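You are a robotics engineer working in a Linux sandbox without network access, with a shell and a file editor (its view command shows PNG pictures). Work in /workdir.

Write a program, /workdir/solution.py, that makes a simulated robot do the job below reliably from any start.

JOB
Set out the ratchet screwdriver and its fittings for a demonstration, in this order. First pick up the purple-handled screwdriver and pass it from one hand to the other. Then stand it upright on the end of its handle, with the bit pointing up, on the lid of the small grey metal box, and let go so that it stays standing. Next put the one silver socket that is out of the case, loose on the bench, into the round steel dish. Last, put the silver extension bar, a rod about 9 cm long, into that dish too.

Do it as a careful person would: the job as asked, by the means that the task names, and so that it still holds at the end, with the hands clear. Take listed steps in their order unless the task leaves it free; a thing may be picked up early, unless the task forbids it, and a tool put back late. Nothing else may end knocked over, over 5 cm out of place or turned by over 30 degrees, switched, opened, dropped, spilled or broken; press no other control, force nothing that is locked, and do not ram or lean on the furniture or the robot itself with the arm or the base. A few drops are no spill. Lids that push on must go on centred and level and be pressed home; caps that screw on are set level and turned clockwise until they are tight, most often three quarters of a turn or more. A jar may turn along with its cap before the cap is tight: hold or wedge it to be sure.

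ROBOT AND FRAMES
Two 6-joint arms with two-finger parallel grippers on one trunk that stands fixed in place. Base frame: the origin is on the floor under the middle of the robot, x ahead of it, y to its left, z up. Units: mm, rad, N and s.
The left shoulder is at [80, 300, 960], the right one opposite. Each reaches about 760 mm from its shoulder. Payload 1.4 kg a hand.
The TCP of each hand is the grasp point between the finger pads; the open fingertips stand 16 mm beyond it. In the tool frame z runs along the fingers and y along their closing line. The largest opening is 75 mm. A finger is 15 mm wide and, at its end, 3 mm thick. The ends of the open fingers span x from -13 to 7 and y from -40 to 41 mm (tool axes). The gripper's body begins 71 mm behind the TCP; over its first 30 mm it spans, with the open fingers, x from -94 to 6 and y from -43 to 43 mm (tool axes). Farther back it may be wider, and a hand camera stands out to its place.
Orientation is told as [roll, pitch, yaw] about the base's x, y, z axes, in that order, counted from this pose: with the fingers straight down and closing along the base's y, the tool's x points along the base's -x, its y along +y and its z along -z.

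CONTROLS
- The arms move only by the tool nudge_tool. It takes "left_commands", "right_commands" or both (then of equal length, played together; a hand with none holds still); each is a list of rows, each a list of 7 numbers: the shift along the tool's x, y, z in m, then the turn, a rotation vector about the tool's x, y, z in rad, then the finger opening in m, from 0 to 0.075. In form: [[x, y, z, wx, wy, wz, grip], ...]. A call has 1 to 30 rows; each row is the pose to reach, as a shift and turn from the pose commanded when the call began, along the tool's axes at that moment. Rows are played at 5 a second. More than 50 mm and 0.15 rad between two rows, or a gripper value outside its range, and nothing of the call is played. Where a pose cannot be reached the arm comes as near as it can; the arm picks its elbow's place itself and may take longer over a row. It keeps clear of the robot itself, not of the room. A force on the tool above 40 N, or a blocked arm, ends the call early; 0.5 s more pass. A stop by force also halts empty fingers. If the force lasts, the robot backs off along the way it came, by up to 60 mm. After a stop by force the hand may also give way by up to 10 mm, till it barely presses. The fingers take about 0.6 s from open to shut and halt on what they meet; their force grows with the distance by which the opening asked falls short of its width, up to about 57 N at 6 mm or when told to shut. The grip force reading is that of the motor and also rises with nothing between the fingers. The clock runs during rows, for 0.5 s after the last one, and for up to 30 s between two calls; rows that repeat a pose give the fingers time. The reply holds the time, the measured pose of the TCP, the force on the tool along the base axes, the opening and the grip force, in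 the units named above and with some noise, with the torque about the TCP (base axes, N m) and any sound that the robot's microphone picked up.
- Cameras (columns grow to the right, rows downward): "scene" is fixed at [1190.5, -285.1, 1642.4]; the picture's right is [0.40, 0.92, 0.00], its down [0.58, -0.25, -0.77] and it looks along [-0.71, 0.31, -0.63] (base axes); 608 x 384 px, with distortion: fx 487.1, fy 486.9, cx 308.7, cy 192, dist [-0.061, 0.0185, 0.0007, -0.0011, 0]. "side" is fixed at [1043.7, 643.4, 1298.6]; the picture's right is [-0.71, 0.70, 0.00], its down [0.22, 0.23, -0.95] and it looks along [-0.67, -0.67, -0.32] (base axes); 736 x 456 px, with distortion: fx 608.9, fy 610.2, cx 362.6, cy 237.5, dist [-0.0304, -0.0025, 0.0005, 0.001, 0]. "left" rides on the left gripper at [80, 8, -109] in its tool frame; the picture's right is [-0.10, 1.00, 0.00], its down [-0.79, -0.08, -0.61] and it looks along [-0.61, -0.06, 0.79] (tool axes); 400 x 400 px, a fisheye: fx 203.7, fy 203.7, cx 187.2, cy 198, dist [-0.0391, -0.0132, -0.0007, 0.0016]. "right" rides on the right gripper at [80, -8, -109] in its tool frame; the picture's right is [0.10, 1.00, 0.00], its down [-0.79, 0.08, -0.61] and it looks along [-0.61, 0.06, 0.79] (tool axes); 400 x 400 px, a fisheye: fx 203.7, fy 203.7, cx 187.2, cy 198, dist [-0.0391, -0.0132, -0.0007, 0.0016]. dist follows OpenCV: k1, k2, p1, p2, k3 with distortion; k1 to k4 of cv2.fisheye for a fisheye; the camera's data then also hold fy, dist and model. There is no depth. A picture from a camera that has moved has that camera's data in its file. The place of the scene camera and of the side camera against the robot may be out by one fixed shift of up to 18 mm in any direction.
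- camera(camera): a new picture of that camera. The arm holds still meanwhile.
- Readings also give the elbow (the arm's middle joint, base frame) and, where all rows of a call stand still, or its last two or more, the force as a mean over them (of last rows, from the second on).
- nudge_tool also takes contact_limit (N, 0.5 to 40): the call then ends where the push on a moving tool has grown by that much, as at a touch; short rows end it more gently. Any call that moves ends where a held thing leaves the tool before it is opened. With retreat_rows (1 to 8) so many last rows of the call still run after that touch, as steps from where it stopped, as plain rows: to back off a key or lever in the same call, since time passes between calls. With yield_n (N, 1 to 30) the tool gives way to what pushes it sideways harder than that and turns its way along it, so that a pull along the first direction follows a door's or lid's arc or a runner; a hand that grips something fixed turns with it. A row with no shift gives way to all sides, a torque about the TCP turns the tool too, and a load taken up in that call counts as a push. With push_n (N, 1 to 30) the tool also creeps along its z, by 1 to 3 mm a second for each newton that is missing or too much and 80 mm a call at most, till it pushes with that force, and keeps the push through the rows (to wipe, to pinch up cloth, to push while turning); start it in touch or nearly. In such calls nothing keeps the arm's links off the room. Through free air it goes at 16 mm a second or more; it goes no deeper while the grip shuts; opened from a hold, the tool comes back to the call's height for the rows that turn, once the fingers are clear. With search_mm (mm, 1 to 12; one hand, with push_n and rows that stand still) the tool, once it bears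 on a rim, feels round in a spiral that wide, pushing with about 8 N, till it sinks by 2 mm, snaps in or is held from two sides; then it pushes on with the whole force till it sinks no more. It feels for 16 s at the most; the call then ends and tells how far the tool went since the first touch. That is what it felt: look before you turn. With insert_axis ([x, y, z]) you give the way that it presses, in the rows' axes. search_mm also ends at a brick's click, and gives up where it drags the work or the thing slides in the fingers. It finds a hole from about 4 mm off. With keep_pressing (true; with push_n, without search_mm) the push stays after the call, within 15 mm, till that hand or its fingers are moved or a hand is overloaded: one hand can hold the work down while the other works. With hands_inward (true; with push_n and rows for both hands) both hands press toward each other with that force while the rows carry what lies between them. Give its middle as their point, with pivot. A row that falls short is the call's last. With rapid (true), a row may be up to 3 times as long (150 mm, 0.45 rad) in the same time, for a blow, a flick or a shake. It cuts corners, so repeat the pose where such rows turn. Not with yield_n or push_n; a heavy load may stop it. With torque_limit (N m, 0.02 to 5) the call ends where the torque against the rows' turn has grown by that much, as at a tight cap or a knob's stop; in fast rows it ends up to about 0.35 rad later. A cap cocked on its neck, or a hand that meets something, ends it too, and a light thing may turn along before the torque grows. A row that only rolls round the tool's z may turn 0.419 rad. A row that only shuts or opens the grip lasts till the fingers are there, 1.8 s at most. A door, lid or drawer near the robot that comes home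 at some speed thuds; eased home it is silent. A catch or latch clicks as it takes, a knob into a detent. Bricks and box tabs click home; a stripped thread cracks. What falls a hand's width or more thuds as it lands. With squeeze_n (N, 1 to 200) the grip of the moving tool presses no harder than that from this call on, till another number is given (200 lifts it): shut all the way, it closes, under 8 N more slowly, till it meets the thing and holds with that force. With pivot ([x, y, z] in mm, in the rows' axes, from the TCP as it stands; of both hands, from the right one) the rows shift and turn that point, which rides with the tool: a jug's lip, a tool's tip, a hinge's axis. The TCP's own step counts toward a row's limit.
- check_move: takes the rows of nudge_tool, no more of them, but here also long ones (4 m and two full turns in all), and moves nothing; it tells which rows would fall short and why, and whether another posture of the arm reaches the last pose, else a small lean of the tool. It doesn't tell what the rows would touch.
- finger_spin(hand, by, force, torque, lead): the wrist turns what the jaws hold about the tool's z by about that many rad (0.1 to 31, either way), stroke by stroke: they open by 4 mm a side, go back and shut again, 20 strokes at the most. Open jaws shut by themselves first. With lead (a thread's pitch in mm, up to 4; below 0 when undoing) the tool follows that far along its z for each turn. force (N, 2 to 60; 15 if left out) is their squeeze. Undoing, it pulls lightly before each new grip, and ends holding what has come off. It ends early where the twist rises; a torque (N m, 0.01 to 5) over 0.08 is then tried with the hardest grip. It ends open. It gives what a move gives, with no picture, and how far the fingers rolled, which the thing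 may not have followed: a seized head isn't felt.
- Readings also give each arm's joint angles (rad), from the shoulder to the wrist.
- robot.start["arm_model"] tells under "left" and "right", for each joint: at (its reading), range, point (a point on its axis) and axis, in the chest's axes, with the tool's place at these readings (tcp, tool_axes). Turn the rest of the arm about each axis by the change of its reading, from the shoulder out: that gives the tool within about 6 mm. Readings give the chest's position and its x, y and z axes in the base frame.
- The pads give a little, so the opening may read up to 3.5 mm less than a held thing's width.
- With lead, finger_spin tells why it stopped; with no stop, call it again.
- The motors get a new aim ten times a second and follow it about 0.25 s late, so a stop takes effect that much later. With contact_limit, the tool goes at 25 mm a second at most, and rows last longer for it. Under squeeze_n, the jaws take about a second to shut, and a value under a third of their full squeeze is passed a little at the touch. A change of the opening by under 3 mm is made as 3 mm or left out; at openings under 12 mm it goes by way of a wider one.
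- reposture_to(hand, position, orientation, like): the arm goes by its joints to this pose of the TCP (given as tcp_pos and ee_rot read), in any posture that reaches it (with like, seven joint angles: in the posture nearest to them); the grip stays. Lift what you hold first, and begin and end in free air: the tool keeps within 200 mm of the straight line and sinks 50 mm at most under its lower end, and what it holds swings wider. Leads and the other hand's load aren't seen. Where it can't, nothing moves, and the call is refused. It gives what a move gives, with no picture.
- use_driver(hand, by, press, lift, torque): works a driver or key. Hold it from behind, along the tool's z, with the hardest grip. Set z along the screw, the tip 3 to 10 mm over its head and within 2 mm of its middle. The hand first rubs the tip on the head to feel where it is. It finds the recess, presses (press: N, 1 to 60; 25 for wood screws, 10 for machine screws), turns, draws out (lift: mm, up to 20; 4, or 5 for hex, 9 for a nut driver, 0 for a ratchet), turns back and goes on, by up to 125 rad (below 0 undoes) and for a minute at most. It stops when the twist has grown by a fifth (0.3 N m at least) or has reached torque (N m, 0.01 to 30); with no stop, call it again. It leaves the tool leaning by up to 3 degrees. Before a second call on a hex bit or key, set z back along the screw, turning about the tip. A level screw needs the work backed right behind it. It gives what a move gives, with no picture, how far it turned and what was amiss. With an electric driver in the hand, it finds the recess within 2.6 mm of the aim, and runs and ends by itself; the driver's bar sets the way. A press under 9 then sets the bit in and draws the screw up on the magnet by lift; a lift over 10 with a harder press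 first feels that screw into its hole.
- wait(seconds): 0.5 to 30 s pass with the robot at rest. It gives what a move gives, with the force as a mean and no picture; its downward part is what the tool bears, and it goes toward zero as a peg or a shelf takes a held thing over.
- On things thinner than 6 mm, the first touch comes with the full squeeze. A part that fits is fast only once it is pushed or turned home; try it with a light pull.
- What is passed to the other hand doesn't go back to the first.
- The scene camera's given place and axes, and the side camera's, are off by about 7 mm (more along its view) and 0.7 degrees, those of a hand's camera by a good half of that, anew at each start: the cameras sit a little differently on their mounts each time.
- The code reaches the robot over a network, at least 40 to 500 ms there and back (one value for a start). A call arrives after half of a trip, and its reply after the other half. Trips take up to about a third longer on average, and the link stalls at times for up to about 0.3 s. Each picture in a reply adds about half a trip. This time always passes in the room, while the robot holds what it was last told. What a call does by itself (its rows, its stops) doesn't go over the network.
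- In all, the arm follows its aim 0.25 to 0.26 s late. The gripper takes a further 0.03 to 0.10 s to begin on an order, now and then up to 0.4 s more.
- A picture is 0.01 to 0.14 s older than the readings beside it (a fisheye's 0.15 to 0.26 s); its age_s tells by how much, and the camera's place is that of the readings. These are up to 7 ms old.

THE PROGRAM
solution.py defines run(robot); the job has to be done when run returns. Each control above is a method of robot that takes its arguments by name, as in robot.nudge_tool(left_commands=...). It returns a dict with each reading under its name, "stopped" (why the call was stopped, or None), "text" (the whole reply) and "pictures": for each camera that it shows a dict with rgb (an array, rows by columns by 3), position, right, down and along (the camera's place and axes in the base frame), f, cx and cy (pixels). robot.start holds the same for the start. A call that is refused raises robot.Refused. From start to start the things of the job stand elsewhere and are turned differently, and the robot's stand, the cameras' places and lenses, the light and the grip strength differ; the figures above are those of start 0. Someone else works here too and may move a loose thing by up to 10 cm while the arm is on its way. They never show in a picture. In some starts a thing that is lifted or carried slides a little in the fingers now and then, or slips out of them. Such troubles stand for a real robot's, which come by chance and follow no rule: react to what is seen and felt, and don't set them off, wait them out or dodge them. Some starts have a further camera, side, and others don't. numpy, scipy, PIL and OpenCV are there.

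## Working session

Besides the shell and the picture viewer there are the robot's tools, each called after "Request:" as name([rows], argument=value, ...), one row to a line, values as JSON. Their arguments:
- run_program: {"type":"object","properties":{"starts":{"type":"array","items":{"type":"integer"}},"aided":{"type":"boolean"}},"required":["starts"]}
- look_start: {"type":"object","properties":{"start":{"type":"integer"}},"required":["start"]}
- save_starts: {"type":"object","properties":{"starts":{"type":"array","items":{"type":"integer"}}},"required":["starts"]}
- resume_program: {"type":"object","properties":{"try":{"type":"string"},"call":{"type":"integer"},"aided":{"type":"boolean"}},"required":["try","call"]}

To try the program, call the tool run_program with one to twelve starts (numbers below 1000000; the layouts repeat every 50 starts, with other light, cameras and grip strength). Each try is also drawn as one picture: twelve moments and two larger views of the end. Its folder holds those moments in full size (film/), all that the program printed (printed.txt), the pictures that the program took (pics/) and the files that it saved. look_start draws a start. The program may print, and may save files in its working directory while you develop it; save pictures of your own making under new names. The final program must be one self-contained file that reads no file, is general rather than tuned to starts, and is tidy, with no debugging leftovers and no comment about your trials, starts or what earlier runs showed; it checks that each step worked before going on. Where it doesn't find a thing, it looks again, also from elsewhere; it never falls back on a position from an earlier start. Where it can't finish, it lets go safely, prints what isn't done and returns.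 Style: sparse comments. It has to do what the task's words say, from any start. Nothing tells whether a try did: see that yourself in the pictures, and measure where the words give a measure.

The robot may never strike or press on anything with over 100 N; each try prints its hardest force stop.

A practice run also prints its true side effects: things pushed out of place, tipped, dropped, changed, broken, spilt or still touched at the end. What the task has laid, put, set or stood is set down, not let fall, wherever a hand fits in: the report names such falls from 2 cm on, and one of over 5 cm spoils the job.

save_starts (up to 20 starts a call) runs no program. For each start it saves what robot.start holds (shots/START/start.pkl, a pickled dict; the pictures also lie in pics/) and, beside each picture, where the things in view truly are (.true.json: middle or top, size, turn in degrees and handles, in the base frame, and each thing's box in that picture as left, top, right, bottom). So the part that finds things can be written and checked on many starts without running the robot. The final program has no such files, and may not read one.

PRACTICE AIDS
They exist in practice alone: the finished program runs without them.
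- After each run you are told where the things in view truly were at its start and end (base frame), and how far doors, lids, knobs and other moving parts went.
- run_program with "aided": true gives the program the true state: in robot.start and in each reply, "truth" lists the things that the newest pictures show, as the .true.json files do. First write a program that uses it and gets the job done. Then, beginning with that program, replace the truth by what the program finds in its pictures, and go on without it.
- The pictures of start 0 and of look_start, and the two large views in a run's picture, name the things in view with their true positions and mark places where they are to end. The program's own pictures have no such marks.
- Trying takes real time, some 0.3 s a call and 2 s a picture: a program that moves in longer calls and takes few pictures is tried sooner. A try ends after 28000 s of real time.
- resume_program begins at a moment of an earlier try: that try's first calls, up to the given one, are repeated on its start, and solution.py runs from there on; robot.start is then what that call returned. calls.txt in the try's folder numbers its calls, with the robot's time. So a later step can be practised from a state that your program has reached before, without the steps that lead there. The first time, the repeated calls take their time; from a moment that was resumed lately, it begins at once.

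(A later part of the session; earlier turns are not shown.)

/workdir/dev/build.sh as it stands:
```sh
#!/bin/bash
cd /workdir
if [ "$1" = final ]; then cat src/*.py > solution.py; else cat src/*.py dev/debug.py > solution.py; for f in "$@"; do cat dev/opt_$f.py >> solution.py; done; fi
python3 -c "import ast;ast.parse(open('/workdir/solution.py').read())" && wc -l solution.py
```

```bash
cd /workdir; cat src/50_plan.py src/60_rig.py
```

```text
# ---------------------------------------------------------------- planning

SPOTS = [(0, 0), (-26, -10), (-26, 10), (26, -10), (26, 10)]
STRIDE = np.array([520, 480, 380, 230, 190, 110])
OPENING = dict(driver=WIDE, socket=40, bar=36)
LETTING_GO, RESTS = dict(socket=31, bar=24), dict(socket=12.5, bar=6)
PAD = dict(driver=np.zeros(3), socket=np.array([0, 0, 9.0]), bar=np.array([3, 0, 14.0]))
# A grasp is: place along the thing's axis, turn about the vertical, lean toward its far end, and which end that is.
# For each use: the usual grasp and the bounds.
GRASPS = {use: np.array(rows, float) for use, rows in dict(
    offer=[(39, 0, 0.5, 1), (37, -0.05, 0.4, 1), (41, 0.05, 0.8, 1)],
    stand=[(78, 0, -0.06, 1), (76, -0.05, -0.1, 1), (79, 0.05, 0.04, 1)],
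    driver=[(76, 0, 0.35, 1), (28, -0.55, 0, -1), (80, 0.55, 0.86, 1)],
    socket=[(0, 0, 0.75, 1), (0, -0.7, 0, -1), (0, 0.7, 0.9, 1)],
    bar=[(29, 0, 0.8, 1), (0, -0.8, 0, -1), (37, 0.8, 0.92, 1)]).items()}


def spare(world, hand, q, opening, near=None, lift=0.0):
    """Room in mm, for each set of joint angles: from the limits, the bench, each thing and the other arm.

    Less room is asked around the thing named near, and what is held counts as raised by lift."""
    groups, load = world.balls(hand, q, opening), world.held_by(hand)
    tool = world.frames(hand, q)[3]
    centres, radii = np.concatenate([c for c, _ in groups], 1), np.concatenate([r for _, r in groups])
    radii = radii + np.minimum(1.5 + 0.05 * np.linalg.norm(centres - tool[:, None, :3, 3], axis=-1), 13)
    if load:
        points = apply(tool @ world.in_hand(load), np.vstack(skin(load))) + lift * Z
        centres, radii = np.concatenate([points, centres], 1), np.c_[np.full(points.shape[:2], 3.0), radii]
    tips = np.linalg.norm(centres - tool[:, None, :3, 3], axis=-1) < 20 + opening / 2
    above = (centres[..., 2] - BENCH - radii + 6 * tips)[:, :-len(groups[-1][1])]
    room = [150 * np.minimum(q - LOWEST, HIGHEST - q).min(1), above.min(1)]
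    for name in world.things:
        if name != load:
            T = world.thing(name)
            extra = 12 * (name == 'driver' and name != near and T[2, 2] > 0.7) - (name == near)
            room.append((distance(name, T, centres) - radii).min(1) - extra)
    other = OTHER[hand]
    if other in world.joints:
        balls, sizes = map(np.concatenate, zip(*world.balls(other)))
        gaps = cdist(centres.reshape(-1, 3), balls)
        gaps -= sizes
        room.append((gaps.min(1).reshape(radii.shape) - radii).min(1))
    return np.stack(room, 1)


def strain(world, hand, poses, opening, near=None, lift=0.0, comfort=6.0):
    """Cost of passing through these tool poses: under 100 if all can be reached with room to spare."""
    q = [world.solve(hand, T) for T in poses]
    excess = np.max([np.maximum(LOWEST - angles, angles - HIGHEST).max(1) for angles in q], 0)
    cost, within = 1000 + 3000 * excess, excess < 0
    if within.any():
        room = np.min([spare(world, hand, angles[within], opening, near, lift) for angles in q], 0)
        cost[within] = 8 * (np.clip(1 - room / comfort, 0, 1) ** 2).sum(1)
        cost[within] += (room.min(1) < 0) * (100 + 10 * np.minimum(-room.min(1), 80))
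    return cost


def cheapest(cost, low, high, count=1200):
    """Random search that narrows in on the cheapest choice within the bounds."""
    rng = np.random.default_rng(0)
    low, high = np.array(low, float), np.array(high, float)
    tries = rng.uniform(low, high, (count, len(low)))
    values = cost(tries)
    for _ in range(9):
        order = np.argsort(values)[:24]
        a, b, c = (tries[order[rng.integers(24, size=count // 8)]] for _ in range(3))
        fresh = np.clip(a + 0.6 * (b - c) + rng.normal(0, 0.015, a.shape) * (high - low), low, high)
        tries, values = np.vstack([tries[order], fresh]), np.r_[values[order], cost(fresh)]
    return tries[values.argmin()], values.min()


def route(world, hand, goal, opening, near=None):
    """Joint waypoints to the goal that keep well clear of everything."""
    start, rng = world.joints[hand], np.random.default_rng(0)
    ends = spare(world, hand, np.array([start, goal]), opening, near)
    wanted = np.r_[0, 45, np.full(ends.shape[1] - 2, 20)]

    def length(a, b):
        return np.linalg.norm((a - b) * STRIDE, axis=-1)

    def clear(a, b, slack):
        q = np.linspace(a, b, 3 + int(length(a, b) / 14))
        asked = np.minimum(*(room + 0.12 * length(q, end)[:, None] for room, end in zip(ends, (start, goal))))
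        return (spare(world, hand, q, opening, near) > np.minimum(asked - 2, wanted) - slack).all()

    for slack in (0, 8):
        if clear(start, goal, slack):
            return [goal]
        ways = [[end] + [via for via in end + rng.normal(size=(90, 6)) * rng.uniform(0.05, 0.45, (90, 1))
                         if clear(end, via, slack)] for end in (start, goal)]
        pairs = sorted(((a, b) for a in ways[0] for b in ways[1]),
                       key=lambda p: length(start, p[0]) + length(*p) + length(p[1], goal))
        for a, b in pairs[:40] + pairs[40::max(len(pairs) // 250, 1)]:
            if clear(a, b, slack):
                return [a, b, goal]
    raise Trouble(f'the {hand} arm has no clear way')


def radial(axis, toward, around, lean):
    """Tool axes for gripping across an axis, coming in along toward, turned round the axis by around."""
    return squared(axis, toward) @ about(Z, around) @ about(Y, np.pi / 2 - lean)


def grasp(name, T, choice):
    along, swerve, lean, sign = np.moveaxis(choice, -1, 0)
    if np.abs(T[..., 2, 2]).max() > 0.7:
        axis, point = X, T[..., :3, 3] + 5 * Z
    else:
        axis = T[..., :3, 2] * np.where(sign > 0, 1, -1)[..., None]
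        point = T[..., :3, 3] + along[..., None] * (T[..., :3, 2] if name == 'driver' else -axis)
    axes = about(Z, swerve) @ radial(axis, -Z, 0, lean)
    tool = pose(point - axes @ PAD[name], axes)
    tips = np.stack(grid((-6, 7), (-1, 1), [16.3]), 1) * [1, OPENING[name] / 2 + 3, 1]
    floor = np.where(point[..., 2] > LID + 3, LID + 3, BENCH + 1.3)
    return shifted(tool, np.maximum(floor - apply(tool, tips)[..., 2].min(-1), 0)[..., None] * Z)


def backed(T, height):
    """The tool drawn up and a little back from a pose."""
    return shifted(T, height * (Z - 0.4 * T[..., :3, 2] * [1, 1, 0]))


def plan_grasp(world, hand, name, use=None):
    T, (usual, low, high) = world.thing(name), GRASPS.get(use, GRASPS[name])
    weights = [0.25, 40, 14, 0]
    if abs(T[2, 2]) > 0.7:
        low, high, weights = [0, -np.pi, 0, 1], [0, np.pi, 0.95, 1], [0, 0, 14, 0]

    def cost(choice):
        tool = grasp(name, T, choice)
        habit = np.abs(choice - usual) @ weights + 1.5 * inverse(hand, tool)[:, 4] ** 2
        return habit + strain(world, hand, [backed(tool, h) for h in (0, 25, 60)], OPENING[name], name)

    return cheapest(cost, low, high)


def holding(world, hand, name, tool):
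    """The world as it will be once the thing is taken from this tool pose."""
    after = copy.deepcopy(world)
    after.put(name, inv(tool) @ world.thing(name), doubt(1, 1))
    after.holder[name] = hand
    return after


def over_dish(world, name, choice):
    """Tool pose for letting go, and the held thing's surface there."""
    yaw, pitch, roll, dx, dy, height = np.moveaxis(choice, -1, 0)
    tool = facing(np.zeros(3), yaw, pitch, roll)
    points = apply(tool @ world.in_hand(name), np.vstack(skin(name)))
    middle, dish = points.mean(-2), world.thing('dish')[:3, 3]
    step = np.stack([dish[0] + dx - middle[..., 0], dish[1] + dy - middle[..., 1],
                     DISH_FLOOR + height - points[..., 2].min(-1)], -1)
    return shifted(tool, step), points + step[..., None, :]


def plan_release(world, hand, name):
    """Where in the dish the thing can be let go lowest; the cost is mostly its fall in mm."""
    dish, held = world.thing('dish')[:2, 3], world.in_hand(name)
    heading = bearing(hand, dish)

    def cost(choice):
        tool, points = over_dish(world, name, choice)
        T = tool @ held
        fall = np.maximum(T[:, 2, 3] - DISH_FLOOR - RESTS[name], choice[:, 5])
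        habit = fall + 3 * choice[:, 2] ** 2 + 1.5 * np.abs(inverse(hand, tool)[:, 5] - world.joints[hand][5])
        habit += 12 * np.maximum(np.linalg.norm(points[..., :2] - dish, axis=-1).max(1) - 64, 0)
        if name == 'socket':
            habit += 0.15 * np.maximum(38 - np.abs((T[:, :2, 3] - dish) @ [-np.sin(heading), np.cos(heading)]), 0)
        else:
            line = T[:, None, :2, 3] + unit(T[:, None, :2, 2]) * np.linspace(-45, 45, 13)[:, None]
            habit += 2 * np.maximum(np.linalg.norm(line - dish, axis=-1).max(1) + 0.25 * fall - 61, 0)
            if 'socket' in world.things:
                habit += 0.6 * np.maximum(28 - np.linalg.norm(line - world.thing('socket')[:2, 3], axis=-1).min(1), 0)
        return habit + 0.6 * strain(world, hand, [backed(tool, h) for h in (0, 20, 45)], LETTING_GO[name], 'dish', 8, 4)

    return cheapest(cost, [heading - 1.2, 0.2, -1.2, -55, -55, 0], [heading + 1.2, 1.4, 1.2, 55, 55, 36], 4000)


def plan_stow(world, name):
    """The hand that should take the thing, and whether it should put it in the dish itself."""
    taking, placing = {}, {}
    for hand in HANDS:
        apart = alone(world, hand)
        choice, taking[hand] = plan_grasp(apart, hand, name)
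        tool = grasp(name, world.thing(name), choice if taking[hand] < 100 else GRASPS[name][0])
        placing[hand] = plan_release(holding(apart, hand, name, tool), hand, name)[1]
    return min(((taking[first] + placing[last] + 12 * (first != last), first, first == last)
                for first in HANDS for last in HANDS if taking[first] < 100), default=(1000, None, False))


def alone(world, hand):
    """The world without the other arm, which can make way."""
    apart = copy.deepcopy(world)
    del apart.joints[OTHER[hand]]
    return apart


def on_bench(world, name, choice):
    """Tool pose that lays the held thing at a spot, turned as wanted, and the thing's pose there."""
    x, y, yaw = np.moveaxis(choice, -1, 0)
    held, hand = world.in_hand(name), world.holder[name]
    down = -world.tool(hand)[2, :3]
    if abs(held[:3, 2] @ down) > 0.7 and name == 'socket':
        own = pose(held[:3, 3], squared(-np.sign(held[:3, 2] @ down) * held[:3, 2], Z))
        rest = pose(np.stack([x, y, 0 * x + BENCH + 12.5], -1), about(Z, yaw))
    else:
        own = pose(held[:3, 3], squared(held[:3, 2], Z))
        rest = lying(x, y, *dict(driver=(BENCH + 15, yaw, 0.03), bar=(BENCH + 5.8, yaw, -0.03), socket=(BENCH + 9, yaw))[name])
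    return shifted(rest @ inv(own), 0.7 * Z), rest


def crowding(world, points, wanted):
    return sum(np.maximum(wanted - distance(name, world.thing(name), points).min(1), 0) for name in world.things)


def plan_relay(world, hand, name, taker, use):
    """A free spot on the bench where the taker gets a good hold of the thing, or as near to one as can be."""
    later = alone(world, taker)
    later.forget(name)

    def cost(choice):
        tool, rest = on_bench(world, name, choice)
        usual = GRASPS.get(use, GRASPS[name])[0] + choice[:, 2:] * [0, rest[0, 2, 2] > 0.7, 0, 0]
        hold, points = grasp(name, rest, usual), apply(rest, np.vstack(skin(name)))
        edge = np.maximum(420 - points[..., 0].min(1), 0) + np.maximum(points[..., 0].max(1) - 690, 0)
        way = np.linalg.norm(tool[:, :3, 3] - world.tool(hand)[:3, 3], axis=1)
        laying = strain(world, hand, [tool, backed(tool, 60)], OPENING[name], None, 12, 12)
        taking = strain(later, taker, [hold, backed(hold, 60)], OPENING[name], None, 0, 12)
        return crowding(later, points, 45) + edge + 0.01 * way + laying + np.minimum(taking, 45 + 0.008 * taking)

    return cheapest(cost, [400, -420, -np.pi], [640, 420, np.pi], 3200)


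def plumb(world, foot, yaw):
    """Tool pose that holds the screwdriver upright with its butt at foot."""
    held = world.in_hand('driver')
    return pose(foot, about(Z, yaw)) @ inv(pose(held[:3, 3], squared(held[:3, 2], Z)))


def lid_point(world, spot):
    return apply(world.thing('box'), np.r_[spot, LID - BENCH][None])[0]


def plan_spots(world):
    """Places on the lid, best first: its middle, unless the screwdriver would hinder the rest of the job there."""
    def hindrance(spot=None):
        after = copy.deepcopy(world)
        after.forget('driver')
        if spot:
            after.put('driver', pose(lid_point(world, spot)), doubt(1, 1))
        return sum(plan_stow(after, name)[0] for name in ('socket', 'bar') if name in world.things)

    middle = hindrance(SPOTS[0])
    if middle < hindrance() + 12:
        return SPOTS
    return sorted(SPOTS, key=lambda spot: hindrance(spot) + 10 if any(spot) else middle)


def withdrawn(tool):
    return shifted(tool @ pose(-50 * Z), 35 * Z)


def plan_stand(world, spots):
    """The first of the spots that the taker can reach with the screwdriver upright, and its bearing there."""
    for spot in spots:
        def cost(choice):
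            tool = plumb(world, lid_point(world, spot), choice[:, 0])
            poses = [tool, shifted(tool, 40 * Z), withdrawn(tool)]
            return strain(world, TAKER, poses, WIDE, 'box', 12, 15) + 4 * (choice[:, 0] + 0.5) ** 2

        (yaw,), value = cheapest(cost, [-2], [2], 200)
        if value < 100:
            break
    return (spot, yaw), value


def second_hold(world, tool, choice):
    """The taker's tool pose on the handle, across from the giver's."""
    along, around, lean = np.moveaxis(choice, -1, 0)
    T = tool @ world.in_hand('driver')
    axes = radial(T[..., :3, 2], -tool[..., :3, 2], around, lean)
    return pose(T[..., :3, 3] + along[..., None] * T[..., :3, 2], axes)


def plan_offer(world):
    """The giver's tool pose that offers the screwdriver level and low over free bench."""
    held, apart, later = world.in_hand('driver'), alone(world, GIVER), alone(world, TAKER)
    own = pose(held[:3, 3], squared(held[:3, 2], Z))
    later.forget('driver')

    def offer(choice):
        x, y, z, yaw, slope, swing = np.moveaxis(choice, -1, 0)[:6]
        return lying(x, y, z, yaw, slope) @ pose(np.zeros(3), about(Z, swing)) @ inv(own)

    def cost(choice):
        tool = offer(choice)
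        hold = second_hold(world, tool, GRASPS['stand'][0, :3] + choice[:, 6:] * [0, 1, 0])
        shadow = apply(tool @ held, np.arange(0, 221, 20)[:, None] * Z) * [1, 1, 0] + (BENCH + 10) * Z
        habit = np.abs(choice - [440, 0, 965, 0, 0.1, 1.0, 1.1]) @ [0.05, 0.02, 0.15, 5, 10, 8, 8]
        return (habit + 0.12 * crowding(later, shadow, 55)
                + strain(apart, GIVER, [tool, tool @ pose(-80 * Z)], WIDE, None, 0, 25)
                + strain(later, TAKER, [hold, hold @ pose(-80 * Z)], WIDE, None, 0, 25))

    choice, value = cheapest(cost, [390, -200, 955, -0.5, 0, 0.6, 0.6], [500, 150, 1040, 0.5, 0.7, 1.3, 1.3], 2400)
    return offer(choice), value


def plan_take(world):
    usual, low, high = GRASPS['stand'][:, :3]

    def cost(choice):
        hold = second_hold(world, world.tool(GIVER), choice)
        habit = np.abs(choice - usual - [0, 1.1, 0]) @ [0.6, 5, 50]
        return habit + sum(strain(world, TAKER, [hold @ pose(-back * Z)], opening, 'driver', 0, 12)
                           for back, opening in ((80, WIDE), (0, WIDE), (0, 42))) / 2

    return cheapest(cost, low + [0, 0.3, 0], high + [3, 1.4, 0], 400)


def plan_view(world, hand, target, heading, span, slope):
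    """A tool pose whose camera sees the target on about that heading and slope, from about that far."""
    def tool(choice):
        yaw, pitch, dip, far = np.moveaxis(choice, -1, 0)
        sight = about(Z, yaw) @ about(Y, dip) @ X
        return facing(target - far[..., None] * sight, yaw, pitch) @ pose([-80, 0, 109])

    def cost(choice):
        rise = np.pi / 2 - choice[:, 1] - choice[:, 2]
        habit = 30 * (choice[:, 0] - heading) ** 2 + 0.08 * np.abs(choice[:, 3] - span) + 60 * (rise - 0.3) ** 2
        return habit + 10 * (choice[:, 2] - slope) ** 2 + strain(world, hand, [tool(choice)], WIDE, None, 0, 35)

    choice, value = cheapest(cost, [heading - 1, 0.2, slope - 0.3, span - 30], [heading + 1, 1.5, slope + 0.6, span + 160], 600)
    return tool(choice), value



# ---------------------------------------------------------------- moving and looking

WIDTHS = dict(driver=(25, 36), socket=(13.5, 27), bar=(5.5, 13.5))


class Rig:
    def __init__(self, robot):
        self.robot, self.world = robot, World()
        self.world.read(robot.start)
        self.fixed = [name for name in robot.start['pictures'] if name not in HANDS]
        self.aim = {hand: forward(hand, self.world.joints[hand]) for hand in HANDS}
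        self.lag = {hand: np.zeros(6) for hand in HANDS}
        self.jaws, self.gape = dict.fromkeys(HANDS, WIDE), dict.fromkeys(HANDS, WIDE)
        self.upset = set()
        self.reply, self.view = robot.start, None

    def note(self, hand, reply, moved=True):
        self.reply = reply
        self.world.read(reply)
        halted = reply['stopped'] or (moved and 'out of reach' in reply['text'] and 'out of reach')
        for arm in HANDS:
            if reply['stopped'] or (halted and arm == hand):
                self.aim[arm] = forward(arm, self.world.joints[arm])
                self.upset.add(arm)
            self.lag[arm] = np.clip(inverse(arm, self.aim[arm]) - self.world.joints[arm], -0.09, 0.09)
        for name, holder in list(self.world.holder.items()):
            if self.jaws[holder] == 0 and self.world.opening[holder] < WIDTHS[name][0] - 2:
                self.world.forget(name)
                raise Trouble(f'the {name} has left the {holder} hand')
        if halted:
            raise Trouble(f'the {hand} arm was halted: {halted}')

    def play(self, hand, poses):
        poses = np.concatenate([poses, poses[-1:], poses[-1:]])
        for batch in np.array_split(poses, np.ceil(len(poses) / 30)):
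            steps = inv(self.aim[hand]) @ batch
            rows = np.c_[steps[:, :3, 3] / 1000, Rotation.from_matrix(steps[:, :3, :3]).as_rotvec(),
                         np.full(len(batch), self.jaws[hand] / 1000)]
            reply = self.robot.nudge_tool(**{hand + '_commands': rows.tolist()})
            self.aim[hand] = batch[-1]
            self.note(hand, reply, np.abs(rows[:, :6]).max() > 1e-6)

    def command(self, hand, q):
        """The joint angles to ask for, so that the arm comes to rest at these readings."""
        asked = q + self.lag[hand]
        asked += max(LOWEST[2] - 0.03 - asked[2], 0) * np.array([0, -0.5, 1, -0.5, 0, 0])
        return np.clip(asked, LOWEST - 0.05, HIGHEST + 0.05)

    def travel(self, hand, tool, near=None):
        """Go to a tool pose round whatever is in the way."""
        way = route(self.world, hand, self.world.solve(hand, tool), self.world.opening[hand], near)
        stops = [inverse(hand, self.aim[hand])] + [self.command(hand, q) for q in way]
        fine = forward(hand, np.vstack([np.linspace(a, b, 200) for a, b in zip(stops, stops[1:])]))
        steps = inv(fine[:-1]) @ fine[1:]
        effort = np.maximum(np.linalg.norm(steps[:, :3, 3], axis=1) / 30,
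                            Rotation.from_matrix(steps[:, :3, :3]).magnitude() / 0.1).cumsum()
        share = np.linspace(0, 1, 3 + int(1.25 * effort[-1]))[1:]
        share -= 0.25 * np.sin(2 * np.pi * share) / (2 * np.pi)
        self.play(hand, fine[1:][np.searchsorted(effort, share * effort[-1]).clip(max=len(effort) - 1)])

    def slide(self, hand, tool, step=14, within=np.inf, tries=4):
        """Go straight to a tool pose, and correct until it is reached within so many mm."""
        for _ in range(tries):
            twist = twist_to(self.aim[hand], forward(hand, self.command(hand, self.world.solve(hand, tool))))
            count = 1 + int(max(np.linalg.norm(twist[:3]) / step, np.linalg.norm(twist[3:]) / 0.07))
            self.play(hand, twisted(self.aim[hand], np.linspace(0, twist, count + 1)[1:]))
            if apart_by(self.world.tool(hand), tool) < within:
                return

    def lower(self, hand, tool):
        """Go down to a tool pose and never back up, since the joints' friction makes that jerky."""
        for _ in range(3):
            self.slide(hand, tool, 5)
            if self.world.tool(hand)[2, 3] < tool[2, 3] + 1.5:
                return

    def clasp(self, hand, opening):
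        self.jaws[hand], self.gape[hand] = opening, opening or self.gape[hand]
        self.play(hand, self.aim[hand][None])

    def realign(self, hand):
        """Make the robot's commanded pose the known one again; the hand must be in free air."""
        T = self.aim[hand]
        self.upset.discard(hand)
        angles = Rotation.from_matrix(T[:3, :3] * [-1, 1, -1]).as_euler('xyz')
        try:
            reply = self.robot.reposture_to(hand=hand, position=T[:3, 3].tolist(), orientation=angles.tolist(),
                                            like=list(self.reply[hand + '_joint angles']))
        except self.robot.Refused:
            return
        self.note(hand, reply)

    def look(self, camera, names, search=(), picture=None, afresh=False):
        """Take a picture and tell which of these things it shows; those in search may be anywhere."""
        world = self.world
        view = self.view = View(camera, picture or self.robot.camera(camera=camera)['pictures'][camera])
        if not view.usable:
            return set()
        if camera in HANDS and world.opening[camera] > WIDE - 1:
            world.calibrate(view)
        if afresh and len(world.things) > 1:
            world.register(view)
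        seen = {name for name in OUTLINES if name in names and (name in search or name in world.things)
                and world.locate(view, name, name in search)}
        world.screen(view)
        if camera in self.fixed:
            world.brinks[camera] = view.brink()
        return seen


def apart_by(A, B):
    twist = twist_to(A, B)
    return max(np.linalg.norm(twist[:3]), 100 * np.linalg.norm(twist[3:]))
```

```bash
cd /workdir; cat src/70_job.py; cat dev/debug.py
```

```text
# ---------------------------------------------------------------- the job

PARK = {hand: facing([330, 330 * SIDE[hand], 1090], -0.35 * SIDE[hand], 0.6) for hand in HANDS}
SURVEY = [(470, 150), (620, 130), (470, 400), (650, 350), (480, -30), (400, 560)]


class Job(Rig):
    def __init__(self, robot):
        super().__init__(robot)
        self.use = None  # what the thing in hand is grasped for
        self.passed = False
        self.spots = None
        self.moved, self.missing = set(), set()  # things just seen at a new place, or not found at theirs
        self.before, self.delivered = {}, set()  # how the dish looked before a thing was picked; things let go in it
        self.misses = dict.fromkeys(OUTLINES, 0)
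        for camera, picture in robot.start['pictures'].items():
            self.look(camera, OUTLINES if camera in self.fixed else (), OUTLINES, picture)

    def begin(self):
        for hand in HANDS:
            tool = self.world.tool(hand)
            self.slide(hand, shifted(tool, [-8, 0, max(1015 - tool[2, 3], 0)]), 25)
        self.take_stock()
        for name in OUTLINES:
            if name not in self.world.things:
                self.find(name)

    def take_stock(self):
        for hand in HANDS:
            self.park(hand)
        for camera in self.fixed:
            self.look(camera, OUTLINES, OUTLINES)
        for hand in HANDS:
            self.look(hand, OUTLINES, OUTLINES, afresh=True)

    def park(self, hand):
        if apart_by(self.world.tool(hand), PARK[hand]) > 25:
            self.travel(hand, PARK[hand])
        if hand in self.upset:
            self.realign(hand)

    def glance(self, name, cameras):
        return any([name in self.look(camera, {'box', 'dish', name}, {name}) for camera in cameras])

    def find(self, name):
        """Look for a thing from afar, then from one place over the bench after another."""
        world = self.world
        moved, self.moved = self.moved, set()
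        if name in moved or self.glance(name, self.fixed):
            return
        free = [hand for hand in HANDS if not world.held_by(hand)]
        for hand in free:
            self.park(hand)
        if self.glance(name, free + self.fixed):
            return
        for x, y in SURVEY:
            for hand in free:
                target = np.array([x, y * SIDE[hand], BENCH])
                tool, cost = plan_view(world, hand, target, bearing(hand, target), 260, 0.8)
                if cost < 100:
                    self.travel(hand, tool)
                    seen = name in self.look(hand, OUTLINES, {name})
                    self.park(hand)
                    if seen:
                        return
        world.blanks[name].clear()
        if not self.glance(name, free + self.fixed) and name not in world.things:
            raise Trouble(f'the {name} is not to be found')

    def recall(self, name):
        """Check on a thing that a hand may well be hiding."""
        if not self.glance(name, self.fixed) and name not in self.world.things:
            self.find(name)

    def miss(self, name, what):
        self.misses[name] += 1
        self.missing.add(name)
        self.world.blanks[name].append(self.world.thing(name)[:2, 3])
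        raise Trouble(what)

    def confirm(self, name, *groups):
        """Make sure that a thing is where it was, with one group of cameras after another; tell all that was seen."""
        world = self.world
        before, seen = world.thing(name), set()
        for group in groups:
            if name not in seen:
                seen = seen.union(*(self.look(camera, OUTLINES, {name}) for camera in group))
        if name not in seen and self.misses[name] < 3:
            self.miss(name, f'the {name} is not seen where it was')
        after = world.thing(name)
        if np.linalg.norm(after[:3, 3] - before[:3, 3]) > 18 or abs(after[:3, 2] @ before[:3, 2]) < 0.96:
            self.moved = {name}
            raise Trouble(f'the {name} is seen to lie elsewhere')
        return seen

    def feasible(self, plan, what):
        """The plan's choice; without one, the thing in hand is to be laid down and taken anew."""
        choice, cost = plan
        if cost >= 100:
            self.use = None
            raise Trouble(f'there is no room to {what}')
        return choice

    def pick(self, hand, name, use):
        world = self.world
        self.park(OTHER[hand])
        self.clasp(hand, OPENING[name])
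        choice = self.feasible(plan_grasp(world, hand, name, use), f'take the {name}')
        axis = world.thing(name)[:3, 2]

        def hold(height):
            T = world.thing(name)
            return backed(grasp(name, T, choice * [1, 1, 1, T[:3, 2] @ axis]), height)

        self.travel(hand, hold(60), name)
        self.confirm(name, [hand], self.fixed if self.misses[name] > 1 else ())
        self.slide(hand, hold(42), within=4)
        for height, within in ((26, 2.5), (9, 2)):
            self.slide(hand, hold(height), 10, within)
            self.confirm(name, [hand], self.fixed, [OTHER[hand]])
        self.slide(hand, hold(0), 6, 1.3, 3)
        self.seize(hand, name, use)
        self.slide(hand, backed(world.tool(hand), 60), within=8)
        self.feel(hand, name)

    def seize(self, hand, name, use):
        self.clasp(hand, 0)
        if not WIDTHS[name][0] < self.world.opening[hand] < WIDTHS[name][1]:
            self.clasp(hand, OPENING[name])
            self.miss(name, f'the {hand} hand has missed the {name}')
        self.world.grip(name, hand)
        self.delivered.discard(name)
        self.use = use

    def feel(self, hand, name):
        """See how the thing sits in the fingers now."""
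        self.world.loosen(name, 3, 5)
        return name in self.look(hand, OUTLINES)

    def release(self, hand, name, opening, rest):
        self.world.put(name, rest, doubt(3, 3))
        self.clasp(hand, opening)

    def relay(self, hand, name, taker, use):
        """Lay the thing down where the taker can get at it."""
        world = self.world
        self.park(OTHER[hand])
        choice = self.feasible(plan_relay(world, hand, name, taker, use), f'lay the {name} down')
        self.travel(hand, backed(on_bench(world, name, choice)[0], 60))
        self.feel(hand, name)
        tool, rest = on_bench(world, name, choice)
        self.slide(hand, backed(tool, 20), within=3)
        self.lower(hand, tool)
        self.release(hand, name, OPENING[name], rest)
        self.slide(hand, backed(world.tool(hand), 60))
        self.look(hand, OUTLINES, {name})

    def hand_over(self):
        world = self.world
        self.park(TAKER)
        self.clasp(TAKER, WIDE)
        offer = self.feasible(plan_offer(world), 'offer the screwdriver')
        self.travel(GIVER, offer)
        self.slide(GIVER, offer, within=4)
        self.feel(GIVER, 'driver')

        def hold(back):
            choice = self.feasible(plan_take(world), 'take over the screwdriver')
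            return second_hold(world, world.tool(GIVER), choice) @ pose(-back * Z)

        self.travel(TAKER, hold(80), 'driver')
        for back, step, within in ((40, 12, 2.5), (0, 12, 2.5), (0, 6, 1.5)):
            if 'driver' not in self.look(TAKER, OUTLINES) and back:
                raise Trouble('the second hand does not see the screwdriver')
            self.slide(TAKER, hold(back), step, within)
        self.seize(TAKER, 'driver', 'stand')
        self.clasp(GIVER, 46)
        self.passed = True
        self.slide(GIVER, world.tool(GIVER) @ pose(-80 * Z))
        self.clasp(GIVER, WIDE)
        self.slide(TAKER, shifted(world.tool(TAKER), 15 * Z), within=6)
        self.feel(TAKER, 'driver')

    def watch_driver(self):
        """Make sure of how the screwdriver sits in the taker's fingers, or else have it taken anew."""
        self.world.loosen('driver', 2, 3)
        if not any('driver' in self.look(camera, OUTLINES) for camera in (GIVER, TAKER, *self.fixed)):
            self.use = None
            raise Trouble('the screwdriver is not seen in the fingers')

    def stand(self):
        world, self.passed = self.world, True
        self.park(GIVER)
        self.recall('box')
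        spot, yaw = self.feasible(plan_stand(world, self.spots), 'stand the screwdriver')

        def upright(height):
            return plumb(world, lid_point(world, spot) + height * Z, yaw)

        self.travel(TAKER, upright(45), 'box')
        self.slide(TAKER, upright(35), within=4)
        self.feel(TAKER, 'driver')
        for angle, height in ((1.0, 20), (2.1, 10), (1.57, 4)):
            tool, cost = plan_view(world, GIVER, lid_point(world, spot) + 90 * Z, yaw + angle, 240, 0.3)
            if cost < 100:
                self.travel(GIVER, tool)
            if 'driver' not in self.confirm('box', [GIVER], self.fixed, [TAKER]):
                self.watch_driver()
            self.slide(TAKER, upright(height), 6, 1.2)
        self.watch_driver()
        self.slide(TAKER, upright(3), 3, 0.8)
        self.slide(TAKER, upright(-1), 1.5)
        for _ in range(3):
            self.slide(TAKER, plumb(world, world.thing('driver')[:3, 3], yaw), 2, 0.7, 3)
            self.look(GIVER, OUTLINES)
            T = world.thing('driver')
            if np.hypot(*T[:2, 2]) < np.radians(1.5) and T[2, 3] < LID + 4:
                break
            self.slide(TAKER, upright(0), 2)
        else:
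            raise Trouble('the screwdriver does not come to stand upright')
        self.release(TAKER, 'driver', WIDE, pose([*T[:2, 3], LID], aligning(T[:3, 2], Z) @ T[:3, :3]))
        self.slide(TAKER, withdrawn(world.tool(TAKER)), 8)
        if not self.glance('driver', HANDS) and not self.glance('driver', self.fixed):
            world.forget('driver')

    def standing(self):
        world = self.world
        if not self.passed or 'driver' in world.holder or 'driver' not in world.things:
            return False
        T = world.thing('driver')
        return T[2, 2] > 0.98 and distance('box', world.thing('box'), T[:3, 3] - 15 * Z) < 0

    def set_driver(self):
        world = self.world
        self.spots = self.spots or plan_spots(world)
        for _ in range(10):
            hand, use = (TAKER, 'stand') if self.passed else (GIVER, 'offer')
            if 'driver' not in world.holder:
                self.find('driver')
                if self.standing():
                    return
                if plan_grasp(alone(world, hand), hand, 'driver', use)[1] >= 100:
                    use = None
                    if not self.passed and plan_grasp(alone(world, hand), hand, 'driver')[1] >= 100:
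                        hand = TAKER
                self.pick(hand, 'driver', use)
            elif self.use == 'offer':
                self.hand_over()
            elif self.use == 'stand':
                self.stand()
                if self.standing():
                    return
            else:
                self.relay(world.holder['driver'], 'driver', hand, use)
        raise Trouble('the screwdriver cannot be taken the right way')

    def deliver(self, hand, name):
        world = self.world
        self.park(OTHER[hand])
        self.recall('dish')
        choice = self.feasible(plan_release(world, hand, name), 'reach the dish')
        self.travel(hand, backed(over_dish(world, name, choice)[0], 50), 'dish')
        world.loosen(name, 3, 5)
        self.confirm('dish', [*self.fixed, OTHER[hand], hand])
        choice = self.feasible(plan_release(world, hand, name), 'reach the dish')
        self.travel(hand, backed(over_dish(world, name, choice)[0], 30), 'dish')
        self.slide(hand, backed(over_dish(world, name, choice)[0], 18), 10, 4)
        self.look(hand, OUTLINES)
        self.lower(hand, over_dish(world, name, choice)[0])
        rest = world.thing(name)
        if cdist(apply(rest, np.vstack(skin(name)))[:, :2], world.thing('dish')[None, :2, 3]).max() > 72:
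            raise Trouble(f'the {name} is not within the rim of the dish')
        rest[2, 3] = DISH_FLOOR + RESTS[name]
        self.release(hand, name, LETTING_GO[name], rest)
        self.delivered.add(name)
        self.slide(hand, backed(world.tool(hand), 60), 10)

    def dish_pictures(self):
        """The detail inside the dish for each camera that sees it, with the hands parked."""
        for hand in HANDS:
            self.park(hand)
        for cameras in (self.fixed, HANDS):
            pictures = {camera: (self.view.detail(self.world.thing('dish')), self.world.thing('dish'))
                        for camera in cameras if 'dish' in self.look(camera, {'box', 'dish'})}
            if pictures:
                break
        return pictures

    def stowed(self, name):
        """Whether a thing that has left the hand is in the dish: new detail shows there, and it lies nowhere else."""
        delivered, before = name in self.delivered, self.before.get(name)
        if before is None or (name in self.world.things and not delivered):
            return False
        new = any(novelty(*before[camera], *now) > 0.06 for camera, now in self.dish_pictures().items() if camera in before)
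        return (new and delivered) or (not self.glance(name, [*self.fixed, *HANDS]) and (new or delivered))

    def stow(self, name):
        world = self.world
        for _ in range(8):
            hand = world.holder.get(name)
            if hand and self.use == 'dish':
                self.deliver(hand, name)
            elif hand:
                self.relay(hand, name, OTHER[hand], None)
            elif self.stowed(name):
                return
            else:
                if name not in self.before:
                    self.before[name] = self.dish_pictures()
                self.find(name)
                _, hand, direct = plan_stow(world, name)
                if not hand:
                    self.miss(name, f'neither hand can get at the {name}')
                self.pick(hand, name, 'dish' if direct else None)
        raise Trouble(f'the {name} does not get into the dish')

    def clear(self):
        """Draw the empty hands back from whatever they are at, and park them."""
        world = self.world
        for hand in HANDS:
            tool = world.tool(hand)
            if world.held_by(hand) or apart_by(tool, PARK[hand]) < 25:
                continue
            self.clasp(hand, self.gape[hand])
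            ways = [backed(tool, 55), withdrawn(tool), tool @ pose(-70 * Z)]
            paths = [twisted(tool, np.linspace(0, twist_to(tool, way), 4)[1:, None]) for way in ways]
            costs = [sum(strain(world, hand, [T], world.opening[hand])[0] for T in path) for path in paths]
            if min(costs) < 1000:
                self.slide(hand, ways[np.argmin(costs)])
        for hand in HANDS:
            if not world.held_by(hand):
                self.park(hand)

    def finish(self):
        """Check with the hands clear that the screwdriver still stands."""
        self.clear()
        if not self.glance('driver', [*HANDS, *self.fixed]):
            self.world.forget('driver')
        if not self.standing():
            self.set_driver()
            self.clear()

    def abandon(self):
        for name, hand in list(self.world.holder.items()):
            self.relay(hand, name, hand, None)
        self.clear()

    def persist(self, step, *arguments):
        """Try a step until it works, and tell whether it did."""
        for attempt in range(12):
            try:
                if attempt:
                    self.clear()
                while self.missing:
                    name = self.missing.pop()
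                    if name not in self.world.holder:
                        self.world.forget(name)
                if attempt % 4 == 3 and not self.world.holder:
                    self.take_stock()
                step(*arguments)
                return True
            except (Trouble, self.robot.Refused) as trouble:
                print(f'Trouble: {trouble}.')
        return False


def novelty(old, dish_then, new, dish_now):
    """How strongly some patch differs between two pictures of the inside of the dish, if that has stayed in place."""
    if np.linalg.norm(dish_now[:3, 3] - dish_then[:3, 3]) > 10:
        return 0.0
    near = np.ones((3, 3))
    excess = np.maximum(new - cv2.dilate(old, near), cv2.erode(old, near) - new)
    return cv2.GaussianBlur(excess.clip(0), (0, 0), 3).max()


def run(robot):
    job = Job(robot)
    steps = [('finding the things', job.begin),
             ('passing the screwdriver and standing it on the box', job.set_driver),
             ('putting the socket in the dish', job.stow, 'socket'),
             ('putting the extension bar in the dish', job.stow, 'bar'),
             ('leaving the screwdriver standing with the hands clear', job.finish)]
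    while steps and job.persist(*steps[0][1:]):
        steps.pop(0)
    if steps:
        job.persist(job.abandon)
        print('Not done: ' + '; '.join(step[0] for step in steps) + '.')
    else:
        print('Done.')


# ================= dev-only logging =================
import pickle, time, traceback
np.set_printoptions(precision=1, suppress=True, linewidth=200)
_OPT={}
_NAMES={'box':'die-cast box','dish':'steel parts dish','socket':'thirteen millimetre socket','bar':'extension bar','driver':'ratchet screwdriver'}
def _truepose(name,T):
    n=_NAMES[name]
    if n not in T: return None
    t=T[n];c=np.array(t['centre'])
    if name=='box': return pose([*c[:2],900],about(Z,np.radians(t['yaw'])))
    if name=='dish': return pose([*c[:2],900])
    if name=='socket': return pose([*c[:2],np.mean(t['foot_top_z'])])
    if name=='bar': return pose(c)
    if 'cross-head bit' in T: d=unit(np.array(T['cross-head bit']['centre'])-c)
    elif 'ratchet collar' in T: d=unit(np.array(T['ratchet collar']['axis']))
    else: return None
    return pose(c-53.5*d,aligning(Z,d))
class _Spy:
    def __init__(s,robot):
        s.r=robot;s.start=dict(robot.start);s.start['pictures']={k:v for k,v in robot.start['pictures'].items() if k not in _OPT.get('drop',())};s.Refused=robot.Refused;s.log=[('start',{},dict(robot.start))];s.truth={t['name']:t for t in robot.start.get('truth',[])};s.t=0
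    def __getattr__(s,name):
        def call(**kw):
            try: r=getattr(s.r,name)(**kw)
            except s.Refused as e:
                print('   REFUSED',name,e);s.log.append((name,kw,str(e)));raise
            s.log.append((name,kw,dict(r)));s.t=r.get('time',s.t)
            if name=='camera': s.truth={t['name']:t for t in r.get('truth',[])}
            extra=[l for l in r['text'].split('\n') if l and not l.startswith(('time','left_','right_','chest','left joints','right joints','taken','stops so far'))]
            if extra or r['stopped']: print('   TEXT',r['stopped'],extra)
            return r
        return call
_depth=[0]
def _trace(cls,name):
    f=getattr(cls,name)
    def g(self,*a,**k):
        print(' '*_depth[0]+f'[{len(self.robot.log)-1} t{self.robot.t:.0f}] {name}',*[x for x in a if isinstance(x,str)])
        _depth[0]+=1
        try: return f(self,*a,**k)
        finally: _depth[0]-=1
    setattr(cls,name,g)
for _n,_f in list(vars(Job).items()):
    if callable(_f) and _n not in('__init__','persist','confirm','feel','park','glance','feasible','standing','miss'): _trace(Job,_n)
def _wrapmove(name):
    f=getattr(Rig,name)
    def g(self,hand,tool,*a,**k):
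        n=len(self.robot.log);r=f(self,hand,tool,*a,**k);e=twist_to(tool,self.world.tool(hand))
        print(' '*_depth[0]+f'. {name} {hand} x{len(self.robot.log)-n} to',tool[:3,3].round(),'err',e[:3],np.degrees(e[3:]),'lag',np.degrees(self.lag[hand]),'w',self.world.opening[hand],'F',np.array(self.reply[hand+'_wrist_force']).round());return r
    setattr(Rig,name,g)
_wrapmove('travel');_wrapmove('slide')
_clasp=Rig.clasp
def _g(self,hand,opening):
    _clasp(self,hand,opening);print(' '*_depth[0]+f'. clasp {hand} {opening:.0f} -> {self.world.opening[hand]}')
Rig.clasp=_g
_locate=World.locate;_seen={}
def _loc(self,view,name,search):
    m=_locate(self,view,name,search);_seen[name]=m;return m
World.locate=_loc
_look=Rig.look
def _g(self,camera,names,*a,**k):
    _seen.clear();t0=time.process_time();r=_look(self,camera,names,*a,**k);line=' '*_depth[0]+f'o {len(self.robot.log)-1} {camera}'
    for n,m in _seen.items():
        line+=f' | {n} {m:.2f}'
        if n in self.world.things:
            T=self.world.thing(n);U=_truepose(n,self.robot.truth)
            if U is None: line+=' @'+str(T[:3,3].round())
            else: line+=' '+str(T[:3,3]-U[:3,3])
            if n=='driver' and T[2,2]>.9: line+=' tilt'+str(np.degrees(T[:2,2]))+(' true'+str(np.degrees(U[:2,2]))+' z%.1f'%U[2,3] if U is not None else '')
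    print(line,'%.1fs'%(time.process_time()-t0));self.robot.worlds.append((len(self.robot.log)-1,camera,copy.deepcopy(vars(self.world))));return r
Rig.look=_g
def _wrapplan(name):
    f=globals()[name]
    def g(*a,**k):
        _depth[0]+=100
        try: r=f(*a,**k)
        finally: _depth[0]-=100
        if _depth[0]<100:
            with np.printoptions(precision=2): print(' '*_depth[0]+f'* {name}',*[(x[:3,3] if isinstance(x,np.ndarray) and x.shape==(4,4) else round(x,1) if isinstance(x,float) else x) for x in r])
        return r
    globals()[name]=g
for _n in [n for n in globals() if n.startswith('plan_')]: _wrapplan(_n)
_nov=novelty
def novelty(*a):
    r=_nov(*a);print(' '*_depth[0]+'* novelty %.3f'%r);return r
_ops=[];_main=[None];_in=[0]
def _wrapop(name):
    f=getattr(World,name)
    def g(self,*a):
        if _main[0] is None: _main[0]=self
        if self is _main[0] and not _in[0]: _ops.append((name,len(_spy[0].log)-1,[x.name if isinstance(x,View) else None if isinstance(x,dict) else x for x in a]))
        _in[0]+=1
        try: return f(self,*a)
        finally: _in[0]-=1
    setattr(World,name,g)
for _n in('read','calibrate','register','locate','grip','loosen','put','forget'): _wrapop(_n)
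_spy=[None]
_run=run
def run(robot):
    spy=_Spy(robot);spy.worlds=[];_spy[0]=spy;_main[0]=None;_ops.clear()
    import io,contextlib,sys
    buf=io.StringIO();real=sys.stdout
    try:
        with contextlib.redirect_stdout(buf):
            try: _run(spy)
            except Exception: print('CRASH',traceback.format_exc())
    finally:
        text=buf.getvalue();open('trace.txt','w').write(text)
        print('\n'.join(l for l in text.split('\n') if l.startswith(('Trouble','Not done','CRASH')) or 'REFUSED' in l)[:700]);print('calls',len(spy.log),'t',spy.t)
        if type(robot).__name__!='Fake': pickle.dump((spy.log,spy.worlds),open('log.pkl','wb'));pickle.dump(_ops,open('ops.pkl','wb'))
```

```bash
cd /workdir; cp -r src /tmp/src_ctx8; dev/build.sh
```

```text
1732 solution.py
```

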